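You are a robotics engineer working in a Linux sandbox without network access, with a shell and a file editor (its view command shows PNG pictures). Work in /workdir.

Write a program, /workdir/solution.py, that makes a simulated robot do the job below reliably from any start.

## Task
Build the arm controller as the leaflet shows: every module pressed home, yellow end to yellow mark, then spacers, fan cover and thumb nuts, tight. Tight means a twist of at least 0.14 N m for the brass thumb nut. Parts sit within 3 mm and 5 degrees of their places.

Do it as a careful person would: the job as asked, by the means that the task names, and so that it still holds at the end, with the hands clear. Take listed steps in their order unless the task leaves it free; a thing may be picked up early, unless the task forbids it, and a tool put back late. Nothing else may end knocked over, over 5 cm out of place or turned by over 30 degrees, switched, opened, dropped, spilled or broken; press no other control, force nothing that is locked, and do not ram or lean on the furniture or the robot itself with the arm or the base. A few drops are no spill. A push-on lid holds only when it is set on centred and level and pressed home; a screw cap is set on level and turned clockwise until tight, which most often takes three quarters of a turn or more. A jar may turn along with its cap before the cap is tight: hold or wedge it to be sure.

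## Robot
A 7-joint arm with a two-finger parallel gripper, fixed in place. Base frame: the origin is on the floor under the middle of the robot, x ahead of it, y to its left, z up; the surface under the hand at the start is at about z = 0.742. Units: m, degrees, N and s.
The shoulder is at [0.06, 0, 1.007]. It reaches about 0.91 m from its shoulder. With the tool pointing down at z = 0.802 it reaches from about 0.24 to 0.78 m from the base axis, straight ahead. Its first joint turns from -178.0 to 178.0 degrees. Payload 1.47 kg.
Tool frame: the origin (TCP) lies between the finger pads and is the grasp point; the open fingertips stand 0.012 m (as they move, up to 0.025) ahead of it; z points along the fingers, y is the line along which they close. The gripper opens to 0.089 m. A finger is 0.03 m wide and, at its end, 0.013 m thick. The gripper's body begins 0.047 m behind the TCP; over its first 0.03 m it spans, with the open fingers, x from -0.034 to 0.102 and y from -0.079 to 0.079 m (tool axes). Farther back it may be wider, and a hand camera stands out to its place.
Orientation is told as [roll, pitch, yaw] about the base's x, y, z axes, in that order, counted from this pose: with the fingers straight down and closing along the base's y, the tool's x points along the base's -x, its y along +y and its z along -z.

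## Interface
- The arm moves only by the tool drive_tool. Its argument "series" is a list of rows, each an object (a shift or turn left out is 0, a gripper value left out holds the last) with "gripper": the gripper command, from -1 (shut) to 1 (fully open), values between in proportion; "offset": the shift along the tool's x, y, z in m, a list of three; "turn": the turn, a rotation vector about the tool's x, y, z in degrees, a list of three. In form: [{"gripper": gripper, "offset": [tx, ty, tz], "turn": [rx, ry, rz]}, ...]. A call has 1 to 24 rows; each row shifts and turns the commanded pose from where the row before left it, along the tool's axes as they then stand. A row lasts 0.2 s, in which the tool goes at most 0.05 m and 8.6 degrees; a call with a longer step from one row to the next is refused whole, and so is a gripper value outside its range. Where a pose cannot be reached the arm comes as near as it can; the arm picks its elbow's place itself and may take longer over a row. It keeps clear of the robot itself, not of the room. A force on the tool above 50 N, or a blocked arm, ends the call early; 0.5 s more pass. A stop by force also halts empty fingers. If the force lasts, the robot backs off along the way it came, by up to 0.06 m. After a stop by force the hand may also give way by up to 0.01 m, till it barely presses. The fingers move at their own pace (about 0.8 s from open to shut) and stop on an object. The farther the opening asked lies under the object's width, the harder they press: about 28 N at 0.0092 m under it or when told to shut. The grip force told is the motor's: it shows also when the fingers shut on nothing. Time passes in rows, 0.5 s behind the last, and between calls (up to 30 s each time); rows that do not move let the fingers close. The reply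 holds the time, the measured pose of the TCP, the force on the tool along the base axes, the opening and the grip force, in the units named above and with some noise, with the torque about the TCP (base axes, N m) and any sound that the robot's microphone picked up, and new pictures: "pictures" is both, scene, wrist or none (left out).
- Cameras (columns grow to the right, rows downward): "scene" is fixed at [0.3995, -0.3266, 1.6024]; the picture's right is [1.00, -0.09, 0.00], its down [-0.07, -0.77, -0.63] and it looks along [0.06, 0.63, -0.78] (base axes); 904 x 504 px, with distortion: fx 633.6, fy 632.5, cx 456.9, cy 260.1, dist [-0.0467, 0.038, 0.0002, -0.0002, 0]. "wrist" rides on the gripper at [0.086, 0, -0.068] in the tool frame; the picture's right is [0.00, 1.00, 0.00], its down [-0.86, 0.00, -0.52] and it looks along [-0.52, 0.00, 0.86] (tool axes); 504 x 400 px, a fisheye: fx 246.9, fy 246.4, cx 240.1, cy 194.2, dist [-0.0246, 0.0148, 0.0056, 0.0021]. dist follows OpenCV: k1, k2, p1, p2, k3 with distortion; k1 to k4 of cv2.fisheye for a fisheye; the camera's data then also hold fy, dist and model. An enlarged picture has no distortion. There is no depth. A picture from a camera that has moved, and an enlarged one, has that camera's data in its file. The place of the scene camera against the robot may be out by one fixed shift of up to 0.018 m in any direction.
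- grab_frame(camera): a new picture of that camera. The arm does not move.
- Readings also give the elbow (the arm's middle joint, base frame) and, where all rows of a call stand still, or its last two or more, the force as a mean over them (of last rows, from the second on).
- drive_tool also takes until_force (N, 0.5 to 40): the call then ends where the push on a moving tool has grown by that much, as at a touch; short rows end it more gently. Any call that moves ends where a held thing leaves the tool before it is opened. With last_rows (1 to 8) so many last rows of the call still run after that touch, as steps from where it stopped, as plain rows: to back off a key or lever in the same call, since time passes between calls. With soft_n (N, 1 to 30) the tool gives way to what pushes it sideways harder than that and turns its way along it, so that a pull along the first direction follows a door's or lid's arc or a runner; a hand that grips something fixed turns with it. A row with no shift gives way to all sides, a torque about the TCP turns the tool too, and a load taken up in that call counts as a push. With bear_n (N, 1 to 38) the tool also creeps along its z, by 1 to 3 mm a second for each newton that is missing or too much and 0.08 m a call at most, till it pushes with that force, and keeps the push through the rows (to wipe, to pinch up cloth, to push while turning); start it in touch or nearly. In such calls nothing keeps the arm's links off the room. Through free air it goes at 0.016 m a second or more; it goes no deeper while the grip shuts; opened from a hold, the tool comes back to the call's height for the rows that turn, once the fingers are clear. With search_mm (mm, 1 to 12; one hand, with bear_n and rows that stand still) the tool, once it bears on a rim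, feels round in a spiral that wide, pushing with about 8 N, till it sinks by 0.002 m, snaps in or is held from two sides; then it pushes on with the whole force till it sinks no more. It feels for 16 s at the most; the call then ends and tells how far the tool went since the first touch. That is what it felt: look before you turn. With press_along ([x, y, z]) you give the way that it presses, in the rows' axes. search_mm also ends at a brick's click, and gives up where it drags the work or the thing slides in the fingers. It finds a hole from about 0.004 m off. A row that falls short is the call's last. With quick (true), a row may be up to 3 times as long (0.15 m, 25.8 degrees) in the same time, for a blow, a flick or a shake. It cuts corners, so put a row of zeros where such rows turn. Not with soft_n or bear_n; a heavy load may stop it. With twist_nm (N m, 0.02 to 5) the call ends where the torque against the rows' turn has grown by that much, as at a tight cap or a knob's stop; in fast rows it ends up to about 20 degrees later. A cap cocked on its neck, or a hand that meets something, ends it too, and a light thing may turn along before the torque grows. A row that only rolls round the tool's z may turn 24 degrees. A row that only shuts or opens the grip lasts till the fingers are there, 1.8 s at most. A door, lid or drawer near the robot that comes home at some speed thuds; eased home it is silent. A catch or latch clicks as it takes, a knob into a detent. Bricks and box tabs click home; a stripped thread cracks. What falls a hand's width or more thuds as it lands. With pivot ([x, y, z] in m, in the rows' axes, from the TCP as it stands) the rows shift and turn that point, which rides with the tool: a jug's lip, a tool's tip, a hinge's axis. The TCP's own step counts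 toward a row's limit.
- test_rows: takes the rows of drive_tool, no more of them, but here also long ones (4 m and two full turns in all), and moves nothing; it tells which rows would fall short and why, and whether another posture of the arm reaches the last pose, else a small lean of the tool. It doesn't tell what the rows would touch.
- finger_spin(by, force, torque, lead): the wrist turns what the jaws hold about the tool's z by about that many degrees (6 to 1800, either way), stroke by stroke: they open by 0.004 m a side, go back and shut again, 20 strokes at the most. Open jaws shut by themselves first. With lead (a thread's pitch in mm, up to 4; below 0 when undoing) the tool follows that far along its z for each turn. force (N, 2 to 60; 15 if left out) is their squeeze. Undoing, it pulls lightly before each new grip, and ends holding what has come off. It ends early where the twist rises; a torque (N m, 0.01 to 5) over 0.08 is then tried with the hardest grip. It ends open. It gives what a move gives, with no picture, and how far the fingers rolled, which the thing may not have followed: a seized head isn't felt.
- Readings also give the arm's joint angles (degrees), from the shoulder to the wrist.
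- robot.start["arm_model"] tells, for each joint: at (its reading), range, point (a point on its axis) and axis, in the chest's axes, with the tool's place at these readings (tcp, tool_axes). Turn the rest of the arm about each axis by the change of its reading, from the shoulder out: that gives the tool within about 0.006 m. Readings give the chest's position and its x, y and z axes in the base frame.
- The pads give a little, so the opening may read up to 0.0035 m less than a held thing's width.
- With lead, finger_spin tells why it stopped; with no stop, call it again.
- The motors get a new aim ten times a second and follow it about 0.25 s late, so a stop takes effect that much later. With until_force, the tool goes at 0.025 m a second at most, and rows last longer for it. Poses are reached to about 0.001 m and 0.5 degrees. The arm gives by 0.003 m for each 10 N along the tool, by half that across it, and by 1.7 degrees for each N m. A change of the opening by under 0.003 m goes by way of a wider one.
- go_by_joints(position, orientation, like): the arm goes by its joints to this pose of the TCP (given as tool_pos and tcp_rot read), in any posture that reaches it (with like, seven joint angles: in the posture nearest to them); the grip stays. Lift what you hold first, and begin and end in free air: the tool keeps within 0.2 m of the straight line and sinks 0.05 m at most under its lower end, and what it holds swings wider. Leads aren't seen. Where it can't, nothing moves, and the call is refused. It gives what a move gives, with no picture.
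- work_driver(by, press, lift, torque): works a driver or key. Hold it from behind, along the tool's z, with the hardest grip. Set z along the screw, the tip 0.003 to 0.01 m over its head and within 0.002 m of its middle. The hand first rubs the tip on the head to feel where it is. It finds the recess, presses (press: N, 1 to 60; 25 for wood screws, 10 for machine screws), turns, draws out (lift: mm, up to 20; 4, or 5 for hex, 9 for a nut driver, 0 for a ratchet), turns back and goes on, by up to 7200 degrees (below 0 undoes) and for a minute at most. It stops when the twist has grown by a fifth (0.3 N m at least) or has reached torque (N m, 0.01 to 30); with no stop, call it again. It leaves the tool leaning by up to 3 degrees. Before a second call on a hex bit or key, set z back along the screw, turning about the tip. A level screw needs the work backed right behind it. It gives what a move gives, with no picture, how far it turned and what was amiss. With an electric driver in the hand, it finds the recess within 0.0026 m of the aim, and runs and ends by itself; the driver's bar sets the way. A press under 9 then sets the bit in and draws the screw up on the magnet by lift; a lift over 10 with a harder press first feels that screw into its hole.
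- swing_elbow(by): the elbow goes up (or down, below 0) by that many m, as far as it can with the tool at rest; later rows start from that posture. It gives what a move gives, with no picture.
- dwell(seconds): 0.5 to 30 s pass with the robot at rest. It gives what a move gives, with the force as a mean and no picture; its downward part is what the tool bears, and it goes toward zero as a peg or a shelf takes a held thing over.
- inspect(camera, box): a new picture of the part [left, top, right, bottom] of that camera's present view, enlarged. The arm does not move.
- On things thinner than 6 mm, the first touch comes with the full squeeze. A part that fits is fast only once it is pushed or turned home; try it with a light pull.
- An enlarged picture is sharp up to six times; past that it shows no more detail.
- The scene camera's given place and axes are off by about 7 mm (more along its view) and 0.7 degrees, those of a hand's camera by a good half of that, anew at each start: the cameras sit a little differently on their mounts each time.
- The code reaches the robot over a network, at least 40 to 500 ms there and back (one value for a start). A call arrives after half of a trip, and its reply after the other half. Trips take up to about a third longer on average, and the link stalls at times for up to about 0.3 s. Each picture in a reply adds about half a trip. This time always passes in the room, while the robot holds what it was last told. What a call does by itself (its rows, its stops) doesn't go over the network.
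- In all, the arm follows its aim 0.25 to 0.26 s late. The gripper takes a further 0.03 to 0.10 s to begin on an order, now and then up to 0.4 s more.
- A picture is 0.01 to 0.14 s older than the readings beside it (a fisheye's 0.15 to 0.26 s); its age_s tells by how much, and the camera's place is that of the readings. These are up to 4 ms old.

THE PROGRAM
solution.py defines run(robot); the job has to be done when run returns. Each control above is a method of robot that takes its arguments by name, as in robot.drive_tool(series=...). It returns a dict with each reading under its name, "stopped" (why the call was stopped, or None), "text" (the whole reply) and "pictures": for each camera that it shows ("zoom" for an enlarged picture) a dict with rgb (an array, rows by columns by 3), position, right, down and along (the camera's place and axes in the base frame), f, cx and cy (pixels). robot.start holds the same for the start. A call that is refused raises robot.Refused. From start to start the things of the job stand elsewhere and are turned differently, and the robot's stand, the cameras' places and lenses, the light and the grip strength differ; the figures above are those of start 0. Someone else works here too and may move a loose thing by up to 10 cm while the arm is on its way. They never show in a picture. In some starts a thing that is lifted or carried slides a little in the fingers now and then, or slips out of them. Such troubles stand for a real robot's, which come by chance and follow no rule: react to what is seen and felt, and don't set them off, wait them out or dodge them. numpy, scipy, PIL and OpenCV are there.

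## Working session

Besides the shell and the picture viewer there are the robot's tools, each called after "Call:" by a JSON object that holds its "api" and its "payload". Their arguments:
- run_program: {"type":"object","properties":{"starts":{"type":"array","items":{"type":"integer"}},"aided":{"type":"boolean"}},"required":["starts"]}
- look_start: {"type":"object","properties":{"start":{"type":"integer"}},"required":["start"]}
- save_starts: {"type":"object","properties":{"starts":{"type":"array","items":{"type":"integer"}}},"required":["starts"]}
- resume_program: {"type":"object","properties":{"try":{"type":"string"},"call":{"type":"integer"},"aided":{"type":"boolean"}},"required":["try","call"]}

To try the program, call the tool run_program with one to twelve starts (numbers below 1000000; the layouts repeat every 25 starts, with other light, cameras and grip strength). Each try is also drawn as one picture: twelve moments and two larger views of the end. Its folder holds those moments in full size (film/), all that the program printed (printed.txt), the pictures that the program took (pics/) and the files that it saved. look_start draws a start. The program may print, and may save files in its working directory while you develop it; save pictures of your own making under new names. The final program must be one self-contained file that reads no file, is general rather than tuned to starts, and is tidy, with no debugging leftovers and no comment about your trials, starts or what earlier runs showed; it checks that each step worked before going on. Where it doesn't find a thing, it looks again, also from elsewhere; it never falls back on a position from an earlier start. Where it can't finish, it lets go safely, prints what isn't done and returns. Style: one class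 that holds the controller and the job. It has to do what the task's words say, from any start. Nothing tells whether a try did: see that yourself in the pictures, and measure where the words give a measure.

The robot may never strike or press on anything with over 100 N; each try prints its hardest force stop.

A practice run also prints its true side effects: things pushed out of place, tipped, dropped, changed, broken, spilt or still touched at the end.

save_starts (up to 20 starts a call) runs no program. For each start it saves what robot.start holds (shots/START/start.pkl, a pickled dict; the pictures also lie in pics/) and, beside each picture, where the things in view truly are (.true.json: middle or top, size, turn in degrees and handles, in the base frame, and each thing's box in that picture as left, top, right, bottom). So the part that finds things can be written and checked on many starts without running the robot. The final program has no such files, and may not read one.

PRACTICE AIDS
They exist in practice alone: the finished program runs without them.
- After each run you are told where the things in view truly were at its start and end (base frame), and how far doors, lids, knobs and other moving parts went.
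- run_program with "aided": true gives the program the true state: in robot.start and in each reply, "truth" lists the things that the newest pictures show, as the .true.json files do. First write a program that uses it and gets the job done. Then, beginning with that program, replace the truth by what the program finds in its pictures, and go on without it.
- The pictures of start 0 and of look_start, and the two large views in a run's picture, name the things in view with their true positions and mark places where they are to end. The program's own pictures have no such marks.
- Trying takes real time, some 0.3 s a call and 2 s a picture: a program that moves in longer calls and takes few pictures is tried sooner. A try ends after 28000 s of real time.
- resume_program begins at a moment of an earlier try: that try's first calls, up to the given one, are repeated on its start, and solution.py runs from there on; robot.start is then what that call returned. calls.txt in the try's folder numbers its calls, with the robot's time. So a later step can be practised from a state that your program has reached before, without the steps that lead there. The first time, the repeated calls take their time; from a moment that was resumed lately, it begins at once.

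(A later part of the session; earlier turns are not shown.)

Call:
{"api": "run_program", "payload": {"starts": [0,1,2,3,5,11]}}

```text
start 0: the program ran to its end; ended at 307 s after 202 calls; force stops 0; side effects: none; picture: runs/013_start0/film.png
truly, at the start (base frame, m): white cover spacer middle [0.571, 0.302, 0.758], turned 101.0 degrees; white cover spacer middle [0.388, 0.527, 0.758], turned 164.0 degrees; white cover spacer middle [0.619, 0.315, 0.758], turned -155.0 degrees; white cover spacer middle [0.431, 0.666, 0.758], turned -51.0 degrees; clear fan cover middle [0.286, 0.375, 0.753], turned 44.0 degrees; red driver module middle [0.661, 0.272, 0.753], turned 0.0 degrees; purple driver module middle [0.594, 0.147, 0.753], turned -98.0 degrees; purple driver module middle [0.615, 0.045, 0.753], turned -176.0 degrees; red driver module middle [0.797, 0.216, 0.753], turned 71.0 degrees; blue processor stick middle [0.368, 0.201, 0.749], turned -57.0 degrees; black radio module middle [0.689, 0.01, 0.749], turned 8.0 degrees; teal power module middle [0.718, 0.186, 0.752], turned -141.0 degrees; orange relay middle [0.313, 0.263, 0.753], turned -139.0 degrees; orange relay middle [0.672, 0.09, 0.753], turned -127.0 degrees; green terminal plug middle [0.479, 0.407, 0.752], turned 36.0 degrees; green terminal plug middle [0.484, 0.053, 0.752], turned -63.0 degrees
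truly, at the end (base frame, m): white cover spacer middle [0.571, 0.302, 0.758], turned 101.0 degrees; white cover spacer middle [0.619, 0.315, 0.758], turned -155.0 degrees; white cover spacer middle [0.431, 0.666, 0.758], turned -51.0 degrees; clear fan cover middle [0.286, 0.375, 0.753], turned 44.0 degrees; red driver module middle [0.469, 0.315, 0.767], turned -45.0 degrees; purple driver module middle [0.627, 0.135, 0.749], turned -103.0 degrees; purple driver module middle [0.493, 0.291, 0.766], turned -45.0 degrees; red driver module middle [0.797, 0.216, 0.753], turned 71.0 degrees; blue processor stick middle [0.368, 0.201, 0.749], turned -57.0 degrees; black radio module middle [0.689, 0.01, 0.749], turned 8.0 degrees; teal power module middle [0.718, 0.186, 0.752], turned -141.0 degrees; orange relay middle [0.313, 0.263, 0.753], turned -139.0 degrees; orange relay middle [0.672, 0.09, 0.753], turned -127.0 degrees; green terminal plug middle [0.484, 0.053, 0.752], turned -63.0 degrees; brass thumb nut middle [0.41, 0.143, 0.748], turned -29.0 degrees; brass thumb nut middle [0.769, 0.118, 0.748], turned -59.0 degrees
Trying again: the purple driver does not sit in the fingers as it should.
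Trying again: there is no way to grasp the purple driver.
Trying again: there is no way to grasp the purple driver.
Trying again: there is no way to grasp the purple driver.
Trying again: there is no way to grasp the purple driver.
Trying again: there is no way to grasp the purple driver.
Trying again: there is no way to grasp the purple driver.
ENDED 2 LookupError('the purple driver could not be fitted')
done 2 t None cpu 55

start 1: the program ran to its end; ended at 882 s after 563 calls; force stops 0; side effects: none; picture: runs/013_start1/film.png
truly, at the start (base frame, m): white cover spacer middle [0.366, 0.202, 0.758], turned -129.0 degrees; white cover spacer middle [0.311, 0.595, 0.758], turned -64.0 degrees; white cover spacer middle [0.266, 0.281, 0.758], turned 71.0 degrees; white cover spacer middle [0.224, 0.54, 0.758], turned -11.0 degrees; clear fan cover middle [0.271, 0.426, 0.753], turned 45.0 degrees; red driver module middle [0.334, 0.22, 0.753], turned -54.0 degrees; purple driver module middle [0.73, 0.145, 0.753], turned 133.0 degrees; purple driver module middle [0.663, 0.08, 0.753], turned -160.0 degrees; red driver module middle [0.473, 0.099, 0.753], turned 104.0 degrees; blue processor stick middle [0.699, 0.22, 0.749], turned -65.0 degrees; black radio module middle [0.627, 0.175, 0.749], turned 19.0 degrees; teal power module middle [0.562, 0.205, 0.752], turned 127.0 degrees; orange relay middle [0.525, 0.021, 0.753], turned 42.0 degrees; orange relay middle [0.608, 0.304, 0.753], turned 22.0 degrees; green terminal plug middle [0.839, 0.291, 0.752], turned -52.0 degrees; green terminal plug middle [0.605, 0.232, 0.752], turned 177.0 degrees
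truly, at the end (base frame, m): white cover spacer middle [0.423, 0.392, 0.769], turned -97.0 degrees; white cover spacer middle [0.34, 0.309, 0.769], turned -153.0 degrees; white cover spacer middle [0.548, 0.268, 0.769], turned -17.0 degrees; white cover spacer middle [0.465, 0.185, 0.769], turned -135.0 degrees; clear fan cover middle [0.444, 0.289, 0.796], turned -45.0 degrees; red driver module middle [0.434, 0.35, 0.766], turned -45.0 degrees; purple driver module middle [0.481, 0.302, 0.766], turned -45.0 degrees; purple driver module middle [0.457, 0.326, 0.766], turned -45.0 degrees; red driver module middle [0.505, 0.278, 0.767], turned -45.0 degrees; blue processor stick middle [0.405, 0.323, 0.763], turned -45.0 degrees; black radio module middle [0.444, 0.284, 0.763], turned -44.0 degrees; teal power module middle [0.481, 0.247, 0.765], turned -45.0 degrees; orange relay middle [0.451, 0.221, 0.766], turned 135.0 degrees; orange relay middle [0.427, 0.245, 0.766], turned -45.0 degrees; green terminal plug middle [0.401, 0.271, 0.765], turned -45.0 degrees; green terminal plug middle [0.377, 0.295, 0.765], turned 135.0 degrees
Trying again: the spacer does not sit in the fingers as it should.
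Trying again: a move ended early: stopped in row 1: the force on the tool changed by as much as was asked; the commanded pose now lies on the row's line, as far along as the tool got.
ENDED 17 RuntimeError('a move ended early: stopped in row 7: the held thing left the tool; the commanded pose is now the measured one')
done 17 t 881.7 cpu 31

start 2: the program ran to its end; ended at 628 s after 426 calls; force stops 0; side effects: none; picture: runs/013_start2/film.png
truly, at the start (base frame, m): white cover spacer middle [0.538, -0.027, 0.758], turned 38.0 degrees; white cover spacer middle [0.383, 0.064, 0.758], turned 22.0 degrees; white cover spacer middle [0.328, -0.087, 0.758], turned 117.0 degrees; white cover spacer middle [0.519, 0.231, 0.758], turned -180.0 degrees; clear fan cover middle [0.374, 0.167, 0.753], turned 4.0 degrees; red driver module middle [0.396, -0.275, 0.753], turned -107.0 degrees; purple driver module middle [0.608, -0.304, 0.753], turned -164.0 degrees; purple driver module middle [0.546, -0.26, 0.753], turned 70.0 degrees; red driver module middle [0.387, -0.358, 0.753], turned -111.0 degrees; blue processor stick middle [0.5, -0.359, 0.749], turned 23.0 degrees; black radio module middle [0.315, -0.201, 0.749], turned 88.0 degrees; teal power module middle [0.268, -0.123, 0.752], turned 146.0 degrees; orange relay middle [0.427, -0.228, 0.753], turned 27.0 degrees; orange relay middle [0.304, -0.278, 0.753], turned 38.0 degrees; green terminal plug middle [0.276, -0.37, 0.752], turned 141.0 degrees; green terminal plug middle [0.31, 0.011, 0.752], turned 95.0 degrees
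truly, at the end (base frame, m): white cover spacer middle [0.538, -0.027, 0.758], turned 38.0 degrees; white cover spacer middle [0.383, 0.064, 0.758], turned 22.0 degrees; white cover spacer middle [0.328, -0.087, 0.758], turned 117.0 degrees; white cover spacer middle [0.519, 0.231, 0.758], turned -180.0 degrees; clear fan cover middle [0.374, 0.167, 0.753], turned 4.0 degrees; red driver module middle [0.454, -0.009, 0.767], turned -90.0 degrees; purple driver module middle [0.454, -0.077, 0.767], turned -90.0 degrees; purple driver module middle [0.454, -0.043, 0.767], turned -90.0 degrees; red driver module middle [0.454, -0.111, 0.767], turned -90.0 degrees; blue processor stick middle [0.415, -0.008, 0.763], turned -90.0 degrees; black radio module middle [0.415, -0.063, 0.763], turned -90.0 degrees; teal power module middle [0.415, -0.115, 0.765], turned -90.0 degrees; orange relay middle [0.375, -0.078, 0.766], turned 90.0 degrees; orange relay middle [0.375, -0.112, 0.766], turned 90.0 degrees; green terminal plug middle [0.377, -0.333, 0.753], turned 139.0 degrees; green terminal plug middle [0.367, -0.236, 0.752], turned 147.0 degrees
Trying again: the seat of the blue processor is out of reach.
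Trying again: there is no way to grasp the green plug.
Trying again: there is no way to grasp the green plug.
Trying again: there is no way to grasp the green plug.
Trying again: there is no way to grasp the green plug.
Trying again: there is no way to grasp the green plug.
Trying again: there is no way to grasp the green plug.
ENDED 9 LookupError('the green plug could not be fitted')
done 9 t None cpu 44

start 3: the program ran to its end; ended at 341 s after 230 calls; force stops 0; side effects: none; picture: runs/013_start3/film.png
truly, at the start (base frame, m): white cover spacer middle [0.427, 0.515, 0.758], turned -87.0 degrees; white cover spacer middle [0.52, 0.396, 0.758], turned -70.0 degrees; white cover spacer middle [0.325, 0.345, 0.758], turned -179.0 degrees; white cover spacer middle [0.445, 0.454, 0.758], turned 81.0 degrees; clear fan cover middle [0.257, 0.452, 0.753], turned 34.0 degrees; red driver module middle [0.649, 0.198, 0.753], turned -160.0 degrees; purple driver module middle [0.61, 0.234, 0.753], turned 165.0 degrees; purple driver module middle [0.581, 0.109, 0.753], turned -59.0 degrees; red driver module middle [0.755, 0.247, 0.753], turned 63.0 degrees; blue processor stick middle [0.724, 0.13, 0.749], turned -116.0 degrees; black radio module middle [0.525, 0.188, 0.749], turned 63.0 degrees; teal power module middle [0.376, 0.171, 0.752], turned -172.0 degrees; orange relay middle [0.622, 0.314, 0.753], turned -21.0 degrees; orange relay middle [0.706, 0.193, 0.753], turned 118.0 degrees; green terminal plug middle [0.439, 0.147, 0.752], turned -124.0 degrees; green terminal plug middle [0.301, 0.266, 0.752], turned 112.0 degrees
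truly, at the end (base frame, m): white cover spacer middle [0.427, 0.515, 0.758], turned -87.0 degrees; white cover spacer middle [0.52, 0.396, 0.758], turned -70.0 degrees; white cover spacer middle [0.325, 0.345, 0.758], turned -179.0 degrees; white cover spacer middle [0.445, 0.454, 0.758], turned 81.0 degrees; clear fan cover middle [0.257, 0.452, 0.753], turned 34.0 degrees; red driver module middle [0.433, 0.35, 0.767], turned -45.0 degrees; purple driver module middle [0.457, 0.326, 0.767], turned -45.0 degrees; purple driver module middle [0.482, 0.302, 0.766], turned -45.0 degrees; red driver module middle [0.755, 0.247, 0.753], turned 63.0 degrees; blue processor stick middle [0.724, 0.13, 0.749], turned -116.0 degrees; black radio module middle [0.525, 0.188, 0.749], turned 63.0 degrees; teal power module middle [0.376, 0.171, 0.752], turned -172.0 degrees; orange relay middle [0.622, 0.314, 0.753], turned -21.0 degrees; orange relay middle [0.706, 0.193, 0.753], turned 118.0 degrees; green terminal plug middle [0.439, 0.147, 0.752], turned -124.0 degrees; green terminal plug middle [0.301, 0.266, 0.752], turned 112.0 degrees
Trying again: the red driver is not where it was.
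Trying again: the red driver does not go home.
Trying again: the purple driver does not go home.
Trying again: the red driver is not where it was.
Trying again: the red driver is not where it was.
Trying again: the red driver is not where it was.
Trying again: the red driver is not where it was.
Trying again: the red driver is not where it was.
Trying again: the red driver is not where it was.
ENDED 3 LookupError('the red driver could not be fitted')
done 3 t None cpu 24

start 5: the program ran to its end; ended at 808 s after 499 calls; force stops 0; side effects: none; picture: runs/013_start5/film.png
truly, at the start (base frame, m): white cover spacer middle [0.468, 0.363, 0.758], turned -162.0 degrees; white cover spacer middle [0.339, 0.504, 0.758], turned -15.0 degrees; white cover spacer middle [0.392, 0.622, 0.758], turned -94.0 degrees; white cover spacer middle [0.521, 0.106, 0.758], turned 104.0 degrees; clear fan cover middle [0.223, 0.412, 0.753], turned 60.0 degrees; red driver module middle [0.707, 0.182, 0.753], turned -39.0 degrees; purple driver module middle [0.522, 0.285, 0.753], turned 176.0 degrees; purple driver module middle [0.638, 0.149, 0.753], turned 100.0 degrees; red driver module middle [0.646, 0.236, 0.753], turned 108.0 degrees; blue processor stick middle [0.582, 0.112, 0.749], turned 135.0 degrees; black radio module middle [0.494, 0.163, 0.749], turned -129.0 degrees; teal power module middle [0.363, 0.168, 0.752], turned -81.0 degrees; orange relay middle [0.552, 0.077, 0.753], turned 10.0 degrees; orange relay middle [0.52, 0.032, 0.753], turned -57.0 degrees; green terminal plug middle [0.477, 0.015, 0.752], turned 133.0 degrees; green terminal plug middle [0.249, 0.225, 0.752], turned 19.0 degrees
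truly, at the end (base frame, m): white cover spacer middle [0.468, 0.363, 0.758], turned -162.0 degrees; white cover spacer middle [0.339, 0.504, 0.758], turned -15.0 degrees; white cover spacer middle [0.392, 0.622, 0.758], turned -94.0 degrees; white cover spacer middle [0.521, 0.106, 0.758], turned 104.0 degrees; clear fan cover middle [0.223, 0.412, 0.753], turned 60.0 degrees; red driver module middle [0.47, 0.242, 0.767], turned -45.0 degrees; purple driver module middle [0.422, 0.29, 0.767], turned -45.0 degrees; purple driver module middle [0.446, 0.267, 0.767], turned -45.0 degrees; red driver module middle [0.398, 0.315, 0.767], turned -45.0 degrees; blue processor stick middle [0.37, 0.288, 0.763], turned -45.0 degrees; black radio module middle [0.409, 0.249, 0.763], turned -45.0 degrees; teal power module middle [0.445, 0.212, 0.765], turned -45.0 degrees; orange relay middle [0.391, 0.21, 0.766], turned -45.0 degrees; orange relay middle [0.415, 0.186, 0.766], turned -45.0 degrees; green terminal plug middle [0.512, -0.03, 0.752], turned -4.0 degrees; green terminal plug middle [0.341, 0.26, 0.765], turned -45.0 degrees
Trying again: the teal power module does not sit in the fingers as it should.
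Trying again: the black radio module does not sit in the fingers as it should.
Trying again: the black radio module does not sit in the fingers as it should.
Trying again: the blue processor does not sit in the fingers as it should.
Trying again: the blue processor does not sit in the fingers as it should.
Trying again: the blue processor does not sit in the fingers as it should.
Trying again: the seat of the blue processor is out of reach.
Trying again: the seat of the blue processor is out of reach.
Trying again: there is no way to grasp the green plug.
Trying again: there is no way to grasp the green plug.
Trying again: there is no way to grasp the green plug.
Trying again: there is no way to grasp the green plug.
Trying again: there is no way to grasp the green plug.
Trying again: there is no way to grasp the green plug.
ENDED 10 LookupError('the green plug could not be fitted')
done 10 t None cpu 40

start 11: the program ran to its end; ended at 1160 s after 602 calls; force stops 0; side effects: ctl nut is still touched; picture: runs/013_start11/film.png
truly, at the start (base frame, m): white cover spacer middle [0.422, 0.53, 0.758], turned -171.0 degrees; white cover spacer middle [0.438, 0.59, 0.758], turned 102.0 degrees; white cover spacer middle [0.16, 0.574, 0.749], turned -135.0 degrees; white cover spacer middle [0.331, 0.647, 0.758], turned -99.0 degrees; clear fan cover middle [0.265, 0.504, 0.753], turned 47.0 degrees; red driver module middle [0.664, 0.208, 0.753], turned 42.0 degrees; purple driver module middle [0.523, 0.159, 0.753], turned 123.0 degrees; purple driver module middle [0.617, 0.117, 0.753], turned 39.0 degrees; red driver module middle [0.612, 0.33, 0.753], turned 43.0 degrees; blue processor stick middle [0.37, 0.281, 0.749], turned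 -88.0 degrees; black radio module middle [0.551, 0.117, 0.749], turned 117.0 degrees; teal power module middle [0.549, 0.196, 0.752], turned 160.0 degrees; orange relay middle [0.445, 0.198, 0.753], turned -83.0 degrees; orange relay middle [0.587, 0.163, 0.753], turned -84.0 degrees; green terminal plug middle [0.536, 0.422, 0.752], turned -23.0 degrees; green terminal plug middle [0.677, 0.268, 0.752], turned -8.0 degrees
truly, at the end (base frame, m): white cover spacer middle [0.423, 0.462, 0.769], turned -95.0 degrees; white cover spacer middle [0.547, 0.339, 0.769], turned 36.0 degrees; white cover spacer middle [0.341, 0.38, 0.769], turned -147.0 degrees; white cover spacer middle [0.465, 0.256, 0.769], turned 156.0 degrees; clear fan cover middle [0.443, 0.36, 0.796], turned -45.0 degrees; red driver module middle [0.505, 0.349, 0.767], turned -44.0 degrees; purple driver module middle [0.457, 0.397, 0.766], turned -45.0 degrees; purple driver module middle [0.482, 0.373, 0.767], turned -45.0 degrees; red driver module middle [0.433, 0.421, 0.767], turned -45.0 degrees; blue processor stick middle [0.405, 0.394, 0.763], turned -45.0 degrees; black radio module middle [0.444, 0.355, 0.763], turned -45.0 degrees; teal power module middle [0.481, 0.319, 0.765], turned -45.0 degrees; orange relay middle [0.426, 0.316, 0.766], turned -45.0 degrees; orange relay middle [0.451, 0.292, 0.766], turned -45.0 degrees; green terminal plug middle [0.377, 0.365, 0.765], turned -45.0 degrees; green terminal plug middle [0.401, 0.342, 0.765], turned -45.0 degrees
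Trying again: the blue processor does not sit in the fingers as it should.
Trying again: there is no room to put the thumb nut down.
ENDED 19 RuntimeError('there is no room to put the thumb nut down')
done 19 t 1160.2 cpu 31
```

```bash
cd /workdir; ls; ls dev dev/src runs | head -100; wc -l dev/src/*.py; cat dev/build.sh
```

```text
dev
pics
runs
shots
solution.py
start0
tmp
dev:
__pycache__
base.py
board1.py
board2.py
build.sh
data.py
dev.py
e1.py
e2.py
e3.py
e4.py
e5.py
e6.py
e7.py
e8.py
fit.py
kin.py
load.py
main.py
mont.py
parts1.py
pr.sh
src
trace.py

dev/src:
a_head.py
b_things.py
c_robot.py
d_fit.py
e_find.py
f_bench.py
g_grasp.py
h_job.py

runs:
002_start1
003_start1
004_start1
005_start1
006_start1
007_start1
008_start1
009_start1
010_start10
010_start12
011_start0
011_start2
011_start3
011_start4
011_start5
011_start6
011_start7
011_start8
012_start10
012_start11
012_start12
012_start26
012_start9
013_start0
013_start1
013_start11
013_start2
013_start3
013_start5
  117 dev/src/a_head.py
  123 dev/src/b_things.py
  252 dev/src/c_robot.py
   82 dev/src/d_fit.py
  150 dev/src/e_find.py
  171 dev/src/f_bench.py
  152 dev/src/g_grasp.py
  137 dev/src/h_job.py
 1184 total
#!/bin/bash
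cd /workdir/dev; cat src/*.py > main.py; wc -l main.py
```

```bash
cd /workdir; cat dev/src/a_head.py dev/src/b_things.py
```

```text
"""Builds the arm controller: modules, spacers, fan cover and thumb nuts.

Lengths are in mm and angles in degrees. A pose is a 4 x 4 matrix in the base frame.
"""
from itertools import product
from operator import attrgetter
from types import SimpleNamespace as Record

import cv2
import numpy as np
from numpy.linalg import inv, norm
from scipy import ndimage
from scipy.spatial.transform import Rotation

X, Y, Z = np.eye(3)


# ---------------------------------------------------------------- geometry

def shift(x=0.0, y=0.0, z=0.0):
    pose = np.eye(4)
    pose[:3, 3] = x, y, z
    return pose


def turn(axis, angle):
    pose = np.eye(4)
    pose[:3, :3] = cv2.Rodrigues(np.radians(angle) * np.asarray(axis, float))[0]
    return pose


def motion(step):
    """The pose for a shift and a rotation vector, given as six numbers."""
    return shift(*step[:3]) @ turn(step[3:], 1)


def difference(start, end):
    """The shift and rotation vector from one pose to another, in the axes of the first."""
    between = inv(start) @ end
    return np.r_[between[:3, 3], Rotation.from_matrix(between[:3, :3]).as_rotvec(degrees=True)]


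def apply(pose, points):
    return np.asarray(points, float) @ pose[:3, :3].T + pose[:3, 3]


def wrap(angle):
    return (angle + 180) % 360 - 180


def heading(vector):
    return np.degrees(np.arctan2(vector[1], vector[0]))


def hand(yaw, tilt=0.0):
    """Fingers down and camera toward yaw; a positive tilt raises the camera's side."""
    return turn(Z, yaw) @ turn(X, 180) @ turn(Y, tilt)


def fingertip(gap):
    """How far the fingertips stand ahead of the TCP at this opening."""
    return np.sqrt(55 ** 2 - (gap / 2 - 8.5) ** 2) - 29.7


def prism(outline, low, high, colour):
    """An upright convex solid: its corners and the planes that bound it."""
    sides = np.roll(outline, -1, 0) - outline
    normals = np.c_[sides[:, 1], -sides[:, 0]] / norm(sides, axis=1)[:, None]
    walls = np.c_[normals, np.zeros(len(outline)), -(normals * outline).sum(1)]
    corners = np.array([np.c_[outline, np.full(len(outline), z)] for z in (low, high)])
    return Record(corners=corners, planes=np.r_[walls, [[0, 0, 1, -high], [0, 0, -1, low]]],
                  low=low, high=high, colour=colour, round=len(outline) > 4)


def block(x, y, length, width, low, high, colour=None, angle=0):
    square = np.array([[1, 1], [-1, 1], [-1, -1], [1, -1]]) * [length / 2, width / 2]
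    return prism(square @ turn(Z, angle)[:2, :2].T + [x, y], low, high, colour)


def rod(x, y, diameter, low, high, colour=None):
    angles = np.radians(np.arange(0, 360, 15))
    return prism(np.c_[np.cos(angles), np.sin(angles)] * diameter / 2 + [x, y], low, high, colour)


def region(pose, low, high):
    """The six planes of a box that spans low to high in the given frame."""
    planes = np.r_[np.c_[np.eye(3), -np.array(high, float)], np.c_[-np.eye(3), low]]
    return planes @ inv(pose)


def skin(low, high, spacing):
    """Points on the surface of a box."""
    axes = [np.linspace(a, b, int(np.ceil((b - a) / spacing)) + 1) for a, b in zip(low, high)]
    points = np.array(list(product(*axes)))
    return points[((points == low) | (points == high)).any(1)]


def largest(mask):
    """The largest connected patch of a mask, without specks and slits."""
    labels, _ = ndimage.label(ndimage.binary_closing(ndimage.binary_opening(mask)))
    return labels == 1 + np.bincount(labels.ravel(), minlength=2)[1:].argmax()


def middle(thing):
    return apply(thing.pose, thing.kind.middle)


def hidden(points, eye, bodies):
    """Which points are hidden from the eye by convex bodies, each given by its planes."""
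    result = np.zeros(len(points), bool)
    for planes in bodies:
        start = points @ planes[:, :3].T + planes[:, 3] + 0.12
        slope = (eye - points) @ planes[:, :3].T + 1e-9
        crossing = -start / slope
        result |= np.where(slope > 0, crossing, 1).min(1) > np.where(slope < 0, crossing, 0).max(1)
    return result


# ---------------------------------------------------------------- the things of the job

# Hue and its spread, saturation and its spread, brightness against the mat and its spread.
COLOURS = {'red': (357, 14, 0.45, 0.18, 0.75, 0.40), 'orange': (20, 5, 0.55, 0.20, 1.15, 0.25),
           'yellow': (48, 6, 0.55, 0.17, 1.15, 0.22), 'brass': (50, 5, 0.35, 0.25, 1.30, 0.18),
           'green': (141, 8, 0.47, 0.09, 0.95, 0.20), 'teal': (181, 8, 0.48, 0.20, 0.80, 0.30),
           'blue': (221, 3, 0.52, 0.19, 0.95, 0.25), 'purple': (262, 11, 0.50, 0.19, 0.72, 0.45),
           'metal': (210, 60, 0.04, 0.07, 1.15, 0.35), 'white': (210, 30, 0.04, 0.06, 1.05, 0.35),
           'black': (210, 30, 0.14, 0.14, 0.35, 0.60), 'side': (210, 35, 0.30, 0.22, 0.45, 0.45),
           'wood': (34, 4, 0.33, 0.10, 1.05, 0.30)}
# How often glare bleaches a colour.
GLOSS = {'red': 0.1, 'orange': 0.15, 'yellow': 0.15, 'brass': 0.3, 'teal': 0.05, 'blue': 0.1, 'purple': 0.05, 'black': 0.05}
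MAT_HUE = 210
SLACK = 32


def edges(solids, spacing):
    """Points along the solids' edges, their directions, and the two faces beside a rod's side lines."""
    lines = []
    for solid in solids:
        if solid.colour is None:
            continue
        (bottom, top), walls = solid.corners, solid.planes[:-2]
        for k in range(len(top)):
            lines.append((top[k - 1], top[k], np.zeros((2, 4))))
            if solid.high - solid.low > 0.5:
                lines.append((bottom[k - 1], bottom[k], np.zeros((2, 4))))
                lines.append((bottom[k], top[k], walls[[k - 1, k]] * solid.round))
    samples = [(a + share * (b - a), (b - a) / norm(b - a), faces) for a, b, faces in lines
               for count in [max(1, int(norm(b - a) / spacing))] for share in (np.arange(count) + 0.5) / count]
    return [np.array(column) for column in zip(*samples)]


def kind(name, solids, turns=1, spacing=1.3, boxes=None, warm=False, **more):
    """A kind of thing. It looks the same in so many turns about its z; 0 stands for a round thing.

    The flat patches of a warm kind are known to be redder than what lies round them.
    """
    corners = np.concatenate([solid.corners.reshape(-1, 3) for solid in solids])
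    low, high = corners.min(0), corners.max(0)
    falls = [] if boxes else [turn(X, 90), turn(Y, 90), turn(X, 180), turn(X, -90), turn(Y, -90)][:(1, 5, 3)[turns]]
    rests = [np.eye(4)] + [shift(*-apply(fall, (low + high) / 2)[:2], -apply(fall, corners)[:, 2].min()) @ fall for fall in falls]
    boxes = boxes or [(low, high)]
    return Record(name=name, solids=solids, turns=turns, corners=corners, edges=edges(solids, spacing),
                  middle=(low + high) / 2, size=high - low, boxes=boxes, rests=rests, warm=warm,
                  colours={'side'} | {solid.colour for solid in solids if solid.colour in COLOURS},
                  skin=np.concatenate([skin(*box, max(high - low) / 8) for box in boxes]), **more)


def module(name, colour, length, breadth, pins, mark, fittings, **more):
    """A circuit board on two rows of pins, with its yellow end toward -x."""
    rows = [block(0, side * pins[1], pins[0], *row) for side in (-1, 1)
            for row in ((0.6, 0, 6), (2.5, 6, 8.5, 'black'))]
    return kind(name, rows + [block(0, 0, length, breadth, 8.5, 10.1, colour),
                              block(mark[0], 0, 2.85, mark[1], 10.1, 10.2, 'yellow')] + fittings, **more)


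def driver(colour, sink):
    fins = [block(2, 2.35 * k, 13, 1.04, 13, 21.8, sink) for k in range(-2, 3)]
    return module(f'{colour} driver', colour, 21, 15.5, (20.3, 6.35), (-8.6, 10),
                  [block(2, 0, 13, 10.4, 10.1, 13, sink)] + fins, width=10.4, hold=(2, 11.4))


RED, PURPLE = driver('red', 'metal'), driver('purple', 'purple')
POWER = module('teal power module', 'teal', 35.9, 20.4, (30.5, 8.93), (-16.1, 12.2),
               [block(0.9, 0, 11.7, 11.7, 10.1, 15.9, 'black'), rod(-9.8, 0, 6.9, 10.1, 18.9, 'metal'),
                rod(12.5, 0, 6.9, 10.1, 18.9, 'metal')], width=20.5, hold=(0, 7))
RADIO = module('black radio module', 'black', 28.8, 19, (25, 8.27), (-12.7, 12),
               [block(3, 0, 15.6, 13.8, 10.1, 13.5, 'metal')], width=19.1, hold=(0, 7))
PROCESSOR = module('blue processor', 'blue', 42.8, 18, (38.1, 7.62), (-19.65, 12),
                   [block(16.9, 0, 8.6, 7.8, 10.1, 13.8, 'metal'), block(-2.9, 0, 8.2, 8.2, 10.1, 11.2, 'black', 45)],
                   width=18, hold=(0, 7))
RELAY = kind('orange relay', [block(0, side * 6, 15, 0.6, 0, 6) for side in (-1, 1)]
             + [block(0, 0, 18.8, 15.4, 6, 21.6, 'orange')], turns=2, width=15.4, hold=(0, 10))
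PLUG = kind('green plug', [block(0, 0, 17.2, 10, 0, 6.8, 'green'), block(0, 0, 20.7, 14.7, 6.8, 20.6, 'green')]
            + [rod(x, 0, 3.7, 20.6, 20.7, 'metal') for x in (-6, 0, 6)], turns=2, width=14.7, hold=(0, 10))
SPACER = kind('spacer', [rod(0, 0, 14, 0, 32, 'white'), rod(0, 0, 7.5, 32, 32.05, 'white')],
              turns=0, width=14, hold=(0, 16))
NUT = kind('thumb nut', [rod(0, 0, 21.5, 0, 12, 'brass'), rod(0, 0, 6.4, 12, 12.05, 'brass')],
           turns=0, width=21.5, hold=(0, 3.5))
STUDS = [(-88, 58), (88, 58), (88, -58), (-88, -58)]
COVER = kind('fan cover', [block(0, 0, 40, 40, 3, 23.3, 'black'), block(0, 0, 200, 140, 2.9, 3, 'clear')]
             + [rod(u, v, 9, 2.9, 3, 'clear') for u, v in STUDS], turns=2, spacing=2.5, width=40, hold=(0, 7),
             boxes=[((-100, -70, 0), (100, 70, 3)), ((-20, -20, 3), (20, 20, 23))])
KINDS = [RED, PURPLE, POWER, RADIO, PROCESSOR, RELAY, PLUG, SPACER, COVER, NUT]

STUD_TOP = 41.5
BOARD_HEIGHT = 11.0
DRIVER_PLACES = [(RED, -51), (PURPLE, -17), (PURPLE, 17), (RED, 51)]
SOCKETS = [(u, 36, 21.65, 6.35) for _, u in DRIVER_PLACES] + [
    (-52, -3, 39.7, 7.62), (3, -3, 25.4, 8.27), (55, -3, 31.3, 8.93), (18, -43, 16.3, 6), (52, -43, 16.3, 6)]
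MARKS = [(u - 13.3, 36) for _, u in DRIVER_PLACES] + [(-76.4, -3), (-14.25, -3), (34.4, -3)]
BOARD = kind('board', [block(0, 0, 222.3, 150.4, -7.0, -6.9, 'white'), block(0, 0, 195.5, 135.5, -0.1, 0, 'green')]
             + [block(u, 50.5, 20.3, 7.15, 0, 0.05, part.name.split()[0]) for part, u in DRIVER_PLACES]
             + [block(u, v, 2.94, 14.2, 0, 0.05, 'yellow') for u, v in MARKS]
             + [block(u, v + side * row, length, 4.43, 0, 8, 'black') for u, v, length, row in SOCKETS for side in (-1, 1)]
             + [block(u, -43, 22.5, 14.7, 0, 8.3, 'green') for u in (-52, -18)]
             + [rod(u, v, 6, 0, STUD_TOP) for u, v in STUDS], spacing=3,
             boxes=[((-111, -75, -11), (111, 75, -7)), ((-98, -68, -7), (98, 68, 0)), ((-74, -52, 0), (72, 45, 7))]
             + [((u - 3, v - 3, 0), (u + 3, v + 3, STUD_TOP)) for u, v in STUDS])
MARKINGS = kind('board', [solid if solid.colour in ('white', 'red', 'yellow') else Record(**{**vars(solid), 'colour': None})
                          for solid in BOARD.solids], spacing=2, warm=True)
LEAFLET = kind('leaflet', [block(0, 148.5, 420, 297, 0, 0.1, 'white')], spacing=4, warm=True)

# The leaflet's steps in their order: each part and its place on the board.
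PLACES = ([(shape, (u, 36, 2)) for shape, u in DRIVER_PLACES]
          + [(POWER, (55, -3, 2)), (RADIO, (3, -3, 2)), (PROCESSOR, (-52, -3, 2))]
          + [(RELAY, (u, -43, 2)) for u in (18, 52)] + [(PLUG, (u, -43, 2)) for u in (-52, -18)]
          + [(SPACER, (u, v, 0)) for u, v in STUDS] + [(COVER, (0, 0, 32))] + [(NUT, (u, v, 35)) for u, v in STUDS])
SOCKET_TOP = 8.3
CARRY_HEIGHT = 65.0
NUT_TWIST = 0.22
DOUBTFUL, SURE = 0.7, 0.82

TABLE = 742.0
FULL_GAP = 89.0
FINGER = np.r_[skin((-16, 0, -42), (16, 13, 0), 4), skin((-12, 0, -72), (12, 32, -40), 8)]
HAND = np.concatenate([skin(low, high, 14) for low, high in (
    ((-7, -87, -92), (7, 87, -44)), ((-29, -52, -85), (31, 52, -47)), ((-37, -52, -155), (37, 52, -85)),
    ((70, -14, -100), (110, 14, -60)), ((37, -8, -130), (80, 8, -95)), ((-58, -18, -121), (-33, 18, -83)),
    ((-38, -45, -300), (38, 45, -155)))])
```

```bash
cd /workdir; cat dev/src/c_robot.py dev/src/d_fit.py
```

```text
class Assembler:
    """The robot's controller and the job."""

    def __init__(self, robot):
        self.robot = robot
        start = robot.start
        model, chest = start['arm_model'], np.array(start['chest axes']).T
        origin = 1000 * np.array(start['chest position'])
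        self.rest_joints, self.joint_range = np.array(model['at']), np.array(model['range'])
        self.joint_points = 1000 * np.array(model['point']) @ chest.T + origin
        self.joint_axes = np.array(model['axis']) @ chest.T
        self.joint_axes /= norm(self.joint_axes, axis=1)[:, None]
        self.rest_tool = shift(*(1000 * chest @ model['tcp'] + origin))
        self.rest_tool[:3, :3] = Rotation.from_matrix(chest @ np.array(model['tool_axes']).T).as_matrix()
        self.shoulder = self.joint_points[1]
        self.read(start)
        self.aim = self.tool
        self.fisheye = self.view(start['pictures']['wrist'])
        self.mount = inv(self.tool) @ self.fisheye.camera
        self.table = TABLE
        self.board = None
        self.mat = None
        self.furniture = []
        self.tiles = []
        self.needed = [shape for shape, _ in PLACES]
        self.parts = []
        self.fitted = []
        self.held = None
        self.clicked = False
        self.last_seen = None

    # ------------------------------------------------------------ readings and plain moves

    def read(self, reply):
        self.tool = shift(*(1000 * np.array(reply['tool_pos'])))
        self.tool[:3, :3] = Rotation.from_euler('xyz', reply['tcp_rot'], degrees=True).as_matrix()
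        self.tool = self.tool @ hand(180)
        self.gap = 1000 * reply['finger_gap']
        self.joints = np.array(reply['joint angles'])

    def call(self, name, **arguments):
        try:
            reply = getattr(self.robot, name)(**arguments)
        except self.robot.Refused as refusal:
            raise RuntimeError(f'{name} was refused: {refusal}') from None
        if 'tool_pos' in reply:
            self.read(reply)
        self.clicked = self.clicked or any(sound in reply['text'] for sound in ('snap', 'click'))
        return reply

    def follow(self, poses, step=45.0, pause=0, **options):
        """Drives through the poses in straight lines; gives the reason if it was stopped."""
        rows, route = [], [self.aim]
        for goal in poses:
            start, whole = route[-1], difference(route[-1], goal)
            count = int(max(norm(whole[:3]) / step, norm(whole[3:]) / 8)) + 1
            route += [start @ motion(whole * (k + 1) / count) for k in range(count)]
        for before, after in zip(route, route[1:]):
            row = difference(before, after)
            rows.append({'offset': (row[:3] / 1000).tolist(), 'turn': row[3:].tolist()})
        rows += [{}] * pause
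        for first in range(0, len(rows), 24):
            reply = self.call('drive_tool', series=rows[first:first + 24], **options)
            self.aim = route[min(first + 24, len(route) - 1)]
            if reply['stopped'] or 'out of reach' in reply['text']:
                self.aim = self.tool
                return reply['stopped'] or 'out of reach'
        return None

    def move(self, *poses, **options):
        stop = self.follow(poses, **options)
        if stop:
            raise RuntimeError(f'a move ended early: {stop}')

    def grip(self, gap):
        self.call('drive_tool', series=[{'gripper': float(np.clip(gap / FULL_GAP * 2 - 1, -1, 1))}])

    def jump(self, joints, goal):
        """Goes to the pose by the joints."""
        angles = Rotation.from_matrix((goal @ inv(hand(180)))[:3, :3]).as_euler('xyz', degrees=True)
        reply = self.call('go_by_joints', position=(goal[:3, 3] / 1000).tolist(),
                          orientation=angles.tolist(), like=joints.tolist())
        self.aim = self.tool if reply['stopped'] else goal
        if reply['stopped']:
            raise RuntimeError(f'a move ended early: {reply["stopped"]}')

    # ------------------------------------------------------------ reach and clearance

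    def forward(self, joints):
        """The tool's pose at these joint angles, with a point and the axis of each joint."""
        pose, points, axes = np.eye(4), [], []
        for point, axis, angle in zip(self.joint_points, self.joint_axes, joints - self.rest_joints):
            points.append(apply(pose, point))
            axes.append(pose[:3, :3] @ axis)
            link = turn(axis, angle)
            link[:3, 3] = point - link[:3, :3] @ point
            pose = pose @ link
        return pose @ self.rest_tool, np.array(points), np.array(axes)

    def spare_reach(self, tool):
        """How far the wrist is from being too near the shoulder or too far from it."""
        shoulder = apply(inv(tool), self.shoulder)
        distance = np.hypot(norm(shoulder[:2]) - 76, shoulder[2] + 247)
        return min(distance - 172, 640 - distance)

    def posture(self, goal, near=None):
        """Joint angles, elbow up and well inside their range, that reach the pose, or None."""
        if self.spare_reach(goal) < 0:
            return None
        if near is None:
            joints = np.array([heading(apply(goal, [0, 0, -290]) - self.shoulder), 25, 0, 105, 0, 50, 0])
            between = inv(self.forward(joints)[0]) @ goal
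            joints[6] = heading([between[0, 0] + between[1, 1], between[1, 0] - between[0, 1]])
        else:
            joints = near.copy()
        ease = np.array([1, 1, 0.25, 1, 0.6, 1, 1])
        for _ in range(25):
            pose, points, axes = self.forward(joints)
            miss = difference(pose, goal)
            error = np.r_[pose[:3, :3] @ miss[:3], pose[:3, :3] @ miss[3:] * 5]
            if norm(error) < 0.3:
                spare = np.minimum(joints - self.joint_range[:, 0], self.joint_range[:, 1] - joints)
                return joints if (spare > [12, 12, 12, 5, 12, 12, 12]).all() and joints[3] > 35 else None
            slopes = np.r_[np.radians(np.cross(axes, pose[:3, 3] - points).T), 5 * axes.T] * ease
            change = ease * (slopes.T @ np.linalg.solve(slopes @ slopes.T + 0.01 * np.eye(6), error))
            joints += change / max(1, np.abs(change).max() / 25)
        return None

    def obstacles(self, without=None):
        """The planes of all that is known to stand about; the table comes last."""
        things = [part for part in self.parts if part is not without and part.trust > DOUBTFUL] + self.fitted
        boxes = [region(thing.pose, *box) for thing in things for box in thing.kind.boxes]
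        if self.board is not None:
            boxes += [region(self.board, *box) for box in BOARD.boxes]
        column = region(shift(*self.shoulder), (-90, -90, -400), (90, 90, 100))
        table = region(shift(z=self.table), (-2000, -2000, -500), (2000, 2000, 0))
        return np.array(boxes + self.furniture + [column, table])

    def clearance(self, tool, gap, obstacles, load=None):
        """The least distance from the hand, and the points it carries, to the obstacles."""
        finger = FINGER + [0, gap / 2, fingertip(gap)]
        points = [HAND, finger, finger * [1, -1, 1]] + ([] if load is None else [load])
        points = apply(tool, np.concatenate(points))
        low, high = points.min(0), points.max(0)
        normals, offsets = obstacles[..., :3], obstacles[..., 3]
        least = (normals @ (low + high) / 2 - np.abs(normals) @ (high - low) / 2 + offsets).max(1)
        near = least < 30
        if not near.any():
            return 30.0
        return min(30.0, (normals[near] @ points.T + offsets[near][..., None]).max(1).min())

    def passable(self, start, end, obstacles, load, margin):
        """Whether the straight way between two postures keeps the margin from all obstacles."""
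        for share in np.linspace(0, 1, int(np.abs(end - start).max() / 3) + 2)[1:]:
            tool = self.forward(start + share * (end - start))[0]
            if self.clearance(tool, self.gap, obstacles, load) < margin:
                return False
        return True

    def route(self, goal):
        """Postures that lead from here to the goal round the leaflet and over the work."""
        start, end = self.joints, self.posture(goal)
        if end is None:
            raise RuntimeError('a pose is out of reach')
        load = None if self.held is None else apply(self.held.grip, self.held.kind.skin)
        obstacles = self.obstacles()
        margin = min(12, *(self.clearance(pose, self.gap, obstacles, load) - 3 for pose in (self.tool, goal)))

        def aside(joints, rise, inward):
            pose = self.forward(joints)[0]
            way = (self.shoulder - pose[:3, 3]) * [1, 1, 0]
            return self.posture(shift(*(way / norm(way) * inward + Z * rise)) @ pose, joints)

        detours = [(0, 0), (25, 0), (60, 0), (30, 60), (100, 60), (60, 130), (140, 130), (100, 220), (220, 100)]
        for detour in detours:
            halfway, first, last = (aside(joints, *detour) for joints in ((start + end) / 2, start, end))
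            for stops in [[halfway], [first], [last], [first, last]] if any(detour) else [[]]:
                way = [start] + stops + [end]
                if all(stop is not None for stop in stops) and all(
                        self.passable(a, b, obstacles, load, margin) for a, b in zip(way, way[1:])):
                    return way
        raise RuntimeError('no free way was found')

    def travel(self, goal):
        """Takes the hand to a pose in free air, gently if it holds a part."""
        way = self.route(goal)
        if self.held is None:
            for joints in way[1:-1]:
                self.jump(joints, self.forward(joints)[0])
            self.jump(way[-1], goal)
            return
        poses = [self.forward(a + share * (b - a))[0] for a, b in zip(way, way[1:])
                 for share in np.linspace(0, 1, int(np.abs(b - a).max() / 15) + 2)[1:]]
        self.move(*poses[:-1], goal, step=40)

    # ------------------------------------------------------------ pictures

    @staticmethod
    def view(picture):
        camera = shift(*(1000 * np.array(picture['position'])))
        axes = np.array([picture['right'], picture['down'], picture['along']]).T
        camera[:3, :3] = Rotation.from_matrix(axes).as_matrix()
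        return Record(rgb=picture['rgb'], camera=camera, model=picture.get('model'), dist=picture.get('dist'),
                      focal=np.array([picture['f'], picture.get('fy', picture['f'])]),
                      centre=np.array([picture['cx'], picture['cy']]), tool=None, gap=None)

    @staticmethod
    def project(view, points, camera=None):
        """The pixels at which base-frame points appear."""
        local = apply(inv(view.camera if camera is None else camera), points)
        plane = local[..., :2] / np.maximum(local[..., 2:], 1e-3)
        if view.dist is not None:
            radius = np.maximum(norm(plane, axis=-1, keepdims=True), 1e-9)
            if view.model == 'fisheye':
                angle = np.arctan(radius)
                plane = plane * angle / radius * np.polyval([*view.dist[::-1], 1], angle ** 2)
            else:
                plane = plane * np.polyval([view.dist[1], view.dist[0], 1], radius ** 2)
        return plane * view.focal + view.centre

    def look(self, point=None, span=None, settle=True):
        """A picture from the hand at rest: all it sees, or a patch that wide round a point."""
        if settle:
            self.call('dwell', seconds=0.5)
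        camera = self.tool @ self.mount
        if point is None:
            picture = self.call('grab_frame', camera='wrist')['pictures']['wrist']
        else:
            half = max(42, self.fisheye.focal[0] * np.arctan(span / 2 / norm(point - camera[:3, 3])))
            pixel = self.project(self.fisheye, point, camera)
            box = np.clip([pixel - half, pixel + half], 0, self.fisheye.rgb.shape[1::-1])
            picture = self.call('inspect', camera='wrist', box=box.astype(int).ravel().tolist())['pictures']['zoom']
        view = self.view(picture)
        view.tool, view.gap, view.camera = self.tool, self.gap, camera
        return view

    def facing(self, point, distance, yaw, tilt, off):
        """The pose whose camera sees the point at that distance, so many degrees off the tool's z."""
        sight = self.mount[:3, 3] + distance * turn(Y, -off)[:3, 2]
        return shift(*point) @ hand(yaw, tilt) @ shift(*-sight)

    def go_and_look(self, point, distance, span, yaws, tilts=(10, 25, 40, -10), off=12):
        """Looks at the point from the first free place that has a clear sight of it."""
        obstacles = self.obstacles()
        for tilt, yaw in product(tilts, yaws):
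            pose = self.facing(point, distance, yaw, tilt, off)
            if (self.clearance(pose, self.gap, obstacles) > 15 and self.posture(pose) is not None
                    and not hidden(point[None], (pose @ self.mount)[:3, 3], self.furniture)[0]):
                self.travel(pose)
                return self.look(point, span)
        return None

    # ------------------------------------------------------------ fitting a shape to edges

    @staticmethod
    def fingers(view):
        """The fingers as bodies that may hide things in a picture from the hand."""
        if view.tool is None:
            return []
        inner, tip = view.gap / 2, fingertip(view.gap)
        return [region(view.tool @ turn(Z, side), *box) for side in (0, 180)
                for box in (((-17, inner - 0.3, tip - 42), (17, inner + 14, tip + 1)),
                            ((-15, inner, tip - 75), (15, inner + 32, tip - 38)))]

    def find_edges(self, view, camera, shape, pose, reach):
        """For each visible edge point of the shape, the nearest edge in the picture and its weight."""
        points, directions, faces = shape.edges
        eye = apply(inv(pose), camera[:3, 3])
        seen = (faces @ np.r_[eye, 1]).prod(1) <= 0
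        bodies = [solid.planes for solid in shape.solids if solid.colour or solid.high > 6]
        seen[seen] = ~hidden(points[seen], eye, bodies + [planes @ pose for planes in self.fingers(view)])
        pixels = self.project(view, apply(pose, points), camera)
        seen &= ((pixels > 6) & (pixels < np.array(view.rgb.shape[1::-1]) - 7)).all(1)
        points, pixels = points[seen], pixels[seen]
        along = self.project(view, apply(pose, points + directions[seen]), camera) - pixels
        along /= np.maximum(norm(along, axis=1, keepdims=True), 1e-9)
        across = along[:, ::-1] * [1, -1]
        if len(points) == 0:
            return points, pixels, across, np.zeros(0)
        if not hasattr(view, 'tones'):
            view.tones = np.sqrt(view.rgb.astype(np.float32) / 255 + 0.02)
        offsets = np.arange(-reach - 2, reach + 2.01, 0.5)
        line = pixels[:, None] + offsets[:, None] * across[:, None]
        profile = np.mean([cv2.remap(view.tones, (line + k * along[:, None]).astype(np.float32), None,
                                     cv2.INTER_LINEAR, borderMode=cv2.BORDER_REPLICATE) for k in (-2, 0, 2)], 0)
        slope = 2 * ndimage.gaussian_filter1d(profile, 1.6, axis=1, order=1)
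        slope = np.maximum(slope[..., 0] - slope[..., 2], 0) if shape.warm else norm(slope, axis=2)
        peaks = slope * (slope >= np.roll(slope, 1, 1)) * (slope > np.roll(slope, -1, 1)) * (abs(offsets) <= reach)
        best = (np.minimum(peaks, 0.04) * np.exp(-1.4 * (offsets / reach) ** 2)).argmax(1).clip(1, len(offsets) - 2)
        before, peak, after = (slope[np.arange(len(best)), best + k] for k in (-1, 0, 1))
        offset = offsets[best] + (0.25 * (before - after) / np.minimum(before - 2 * peak + after, -1e-9)).clip(-0.5, 0.5)
        weights = ((peaks[np.arange(len(best)), best] - 0.005) / 0.015).clip(0, 1)
        return points, pixels + offset[:, None] * across, across, weights

    def fit(self, views, shape, pose, spread, reaches=(1.5, 1.0, 0.6, 0.4), frame=None):
        """Moves the shape until its edges meet those in the pictures.

        The spread tells how far it may shift and turn in the frame's axes; six more numbers free
        the camera's mount too. Gives the pose, the mount's correction and the share of edges met.
        """
        centre = apply(pose, shape.middle)
        frame = shift(*centre) if frame is None else frame
        local = inv(frame) @ pose
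        scales = [view.focal[0] / norm(view.camera[:3, 3] - centre) for view in views]
        stiffness = np.diag(1 / np.array(spread, float) ** 2)
        state, quality = np.zeros(len(spread)), 0.0

        def placed(state):
            return frame @ motion(state[:6]) @ local, motion(state[6:]) if len(state) > 6 else np.eye(4)

        def misses(state, found):
            where, mount = placed(state)
            return np.concatenate([((self.project(view, apply(where, points), view.camera @ mount) - pixels) * across).sum(1)
                                   for view, (points, pixels, across, _) in zip(views, found)])

        for reach in reaches:
            where, mount = placed(state)
            spans = [max(2.0, reach * scale) for scale in scales]
            found = [self.find_edges(view, view.camera @ mount, shape, where, span) for view, span in zip(views, spans)]
            weights = np.concatenate([entry[3] for entry in found])
            if len(weights) < 10:
                return pose, np.eye(4), 0.0
            spans = np.repeat(spans, [len(entry[3]) for entry in found])
            miss = misses(state, found)
            slopes = np.array([misses(state + 0.01 * unit, found) - miss for unit in np.eye(len(state))]).T / 0.01
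            change = np.zeros(len(state))
            for softness in (1, 0.7, 0.5, 0.35, 0.3, 0.3):
                trust = weights / (1 + ((miss + slopes @ change) / (softness * spans)) ** 2) ** 2
                change = -np.linalg.solve(slopes.T @ (slopes * trust[:, None]) + stiffness,
                                          slopes.T @ (trust * miss) + stiffness @ state)
            state += change
            quality = np.mean(weights * (abs(miss + slopes @ change) < 0.55 * spans))
        return *placed(state), quality
```

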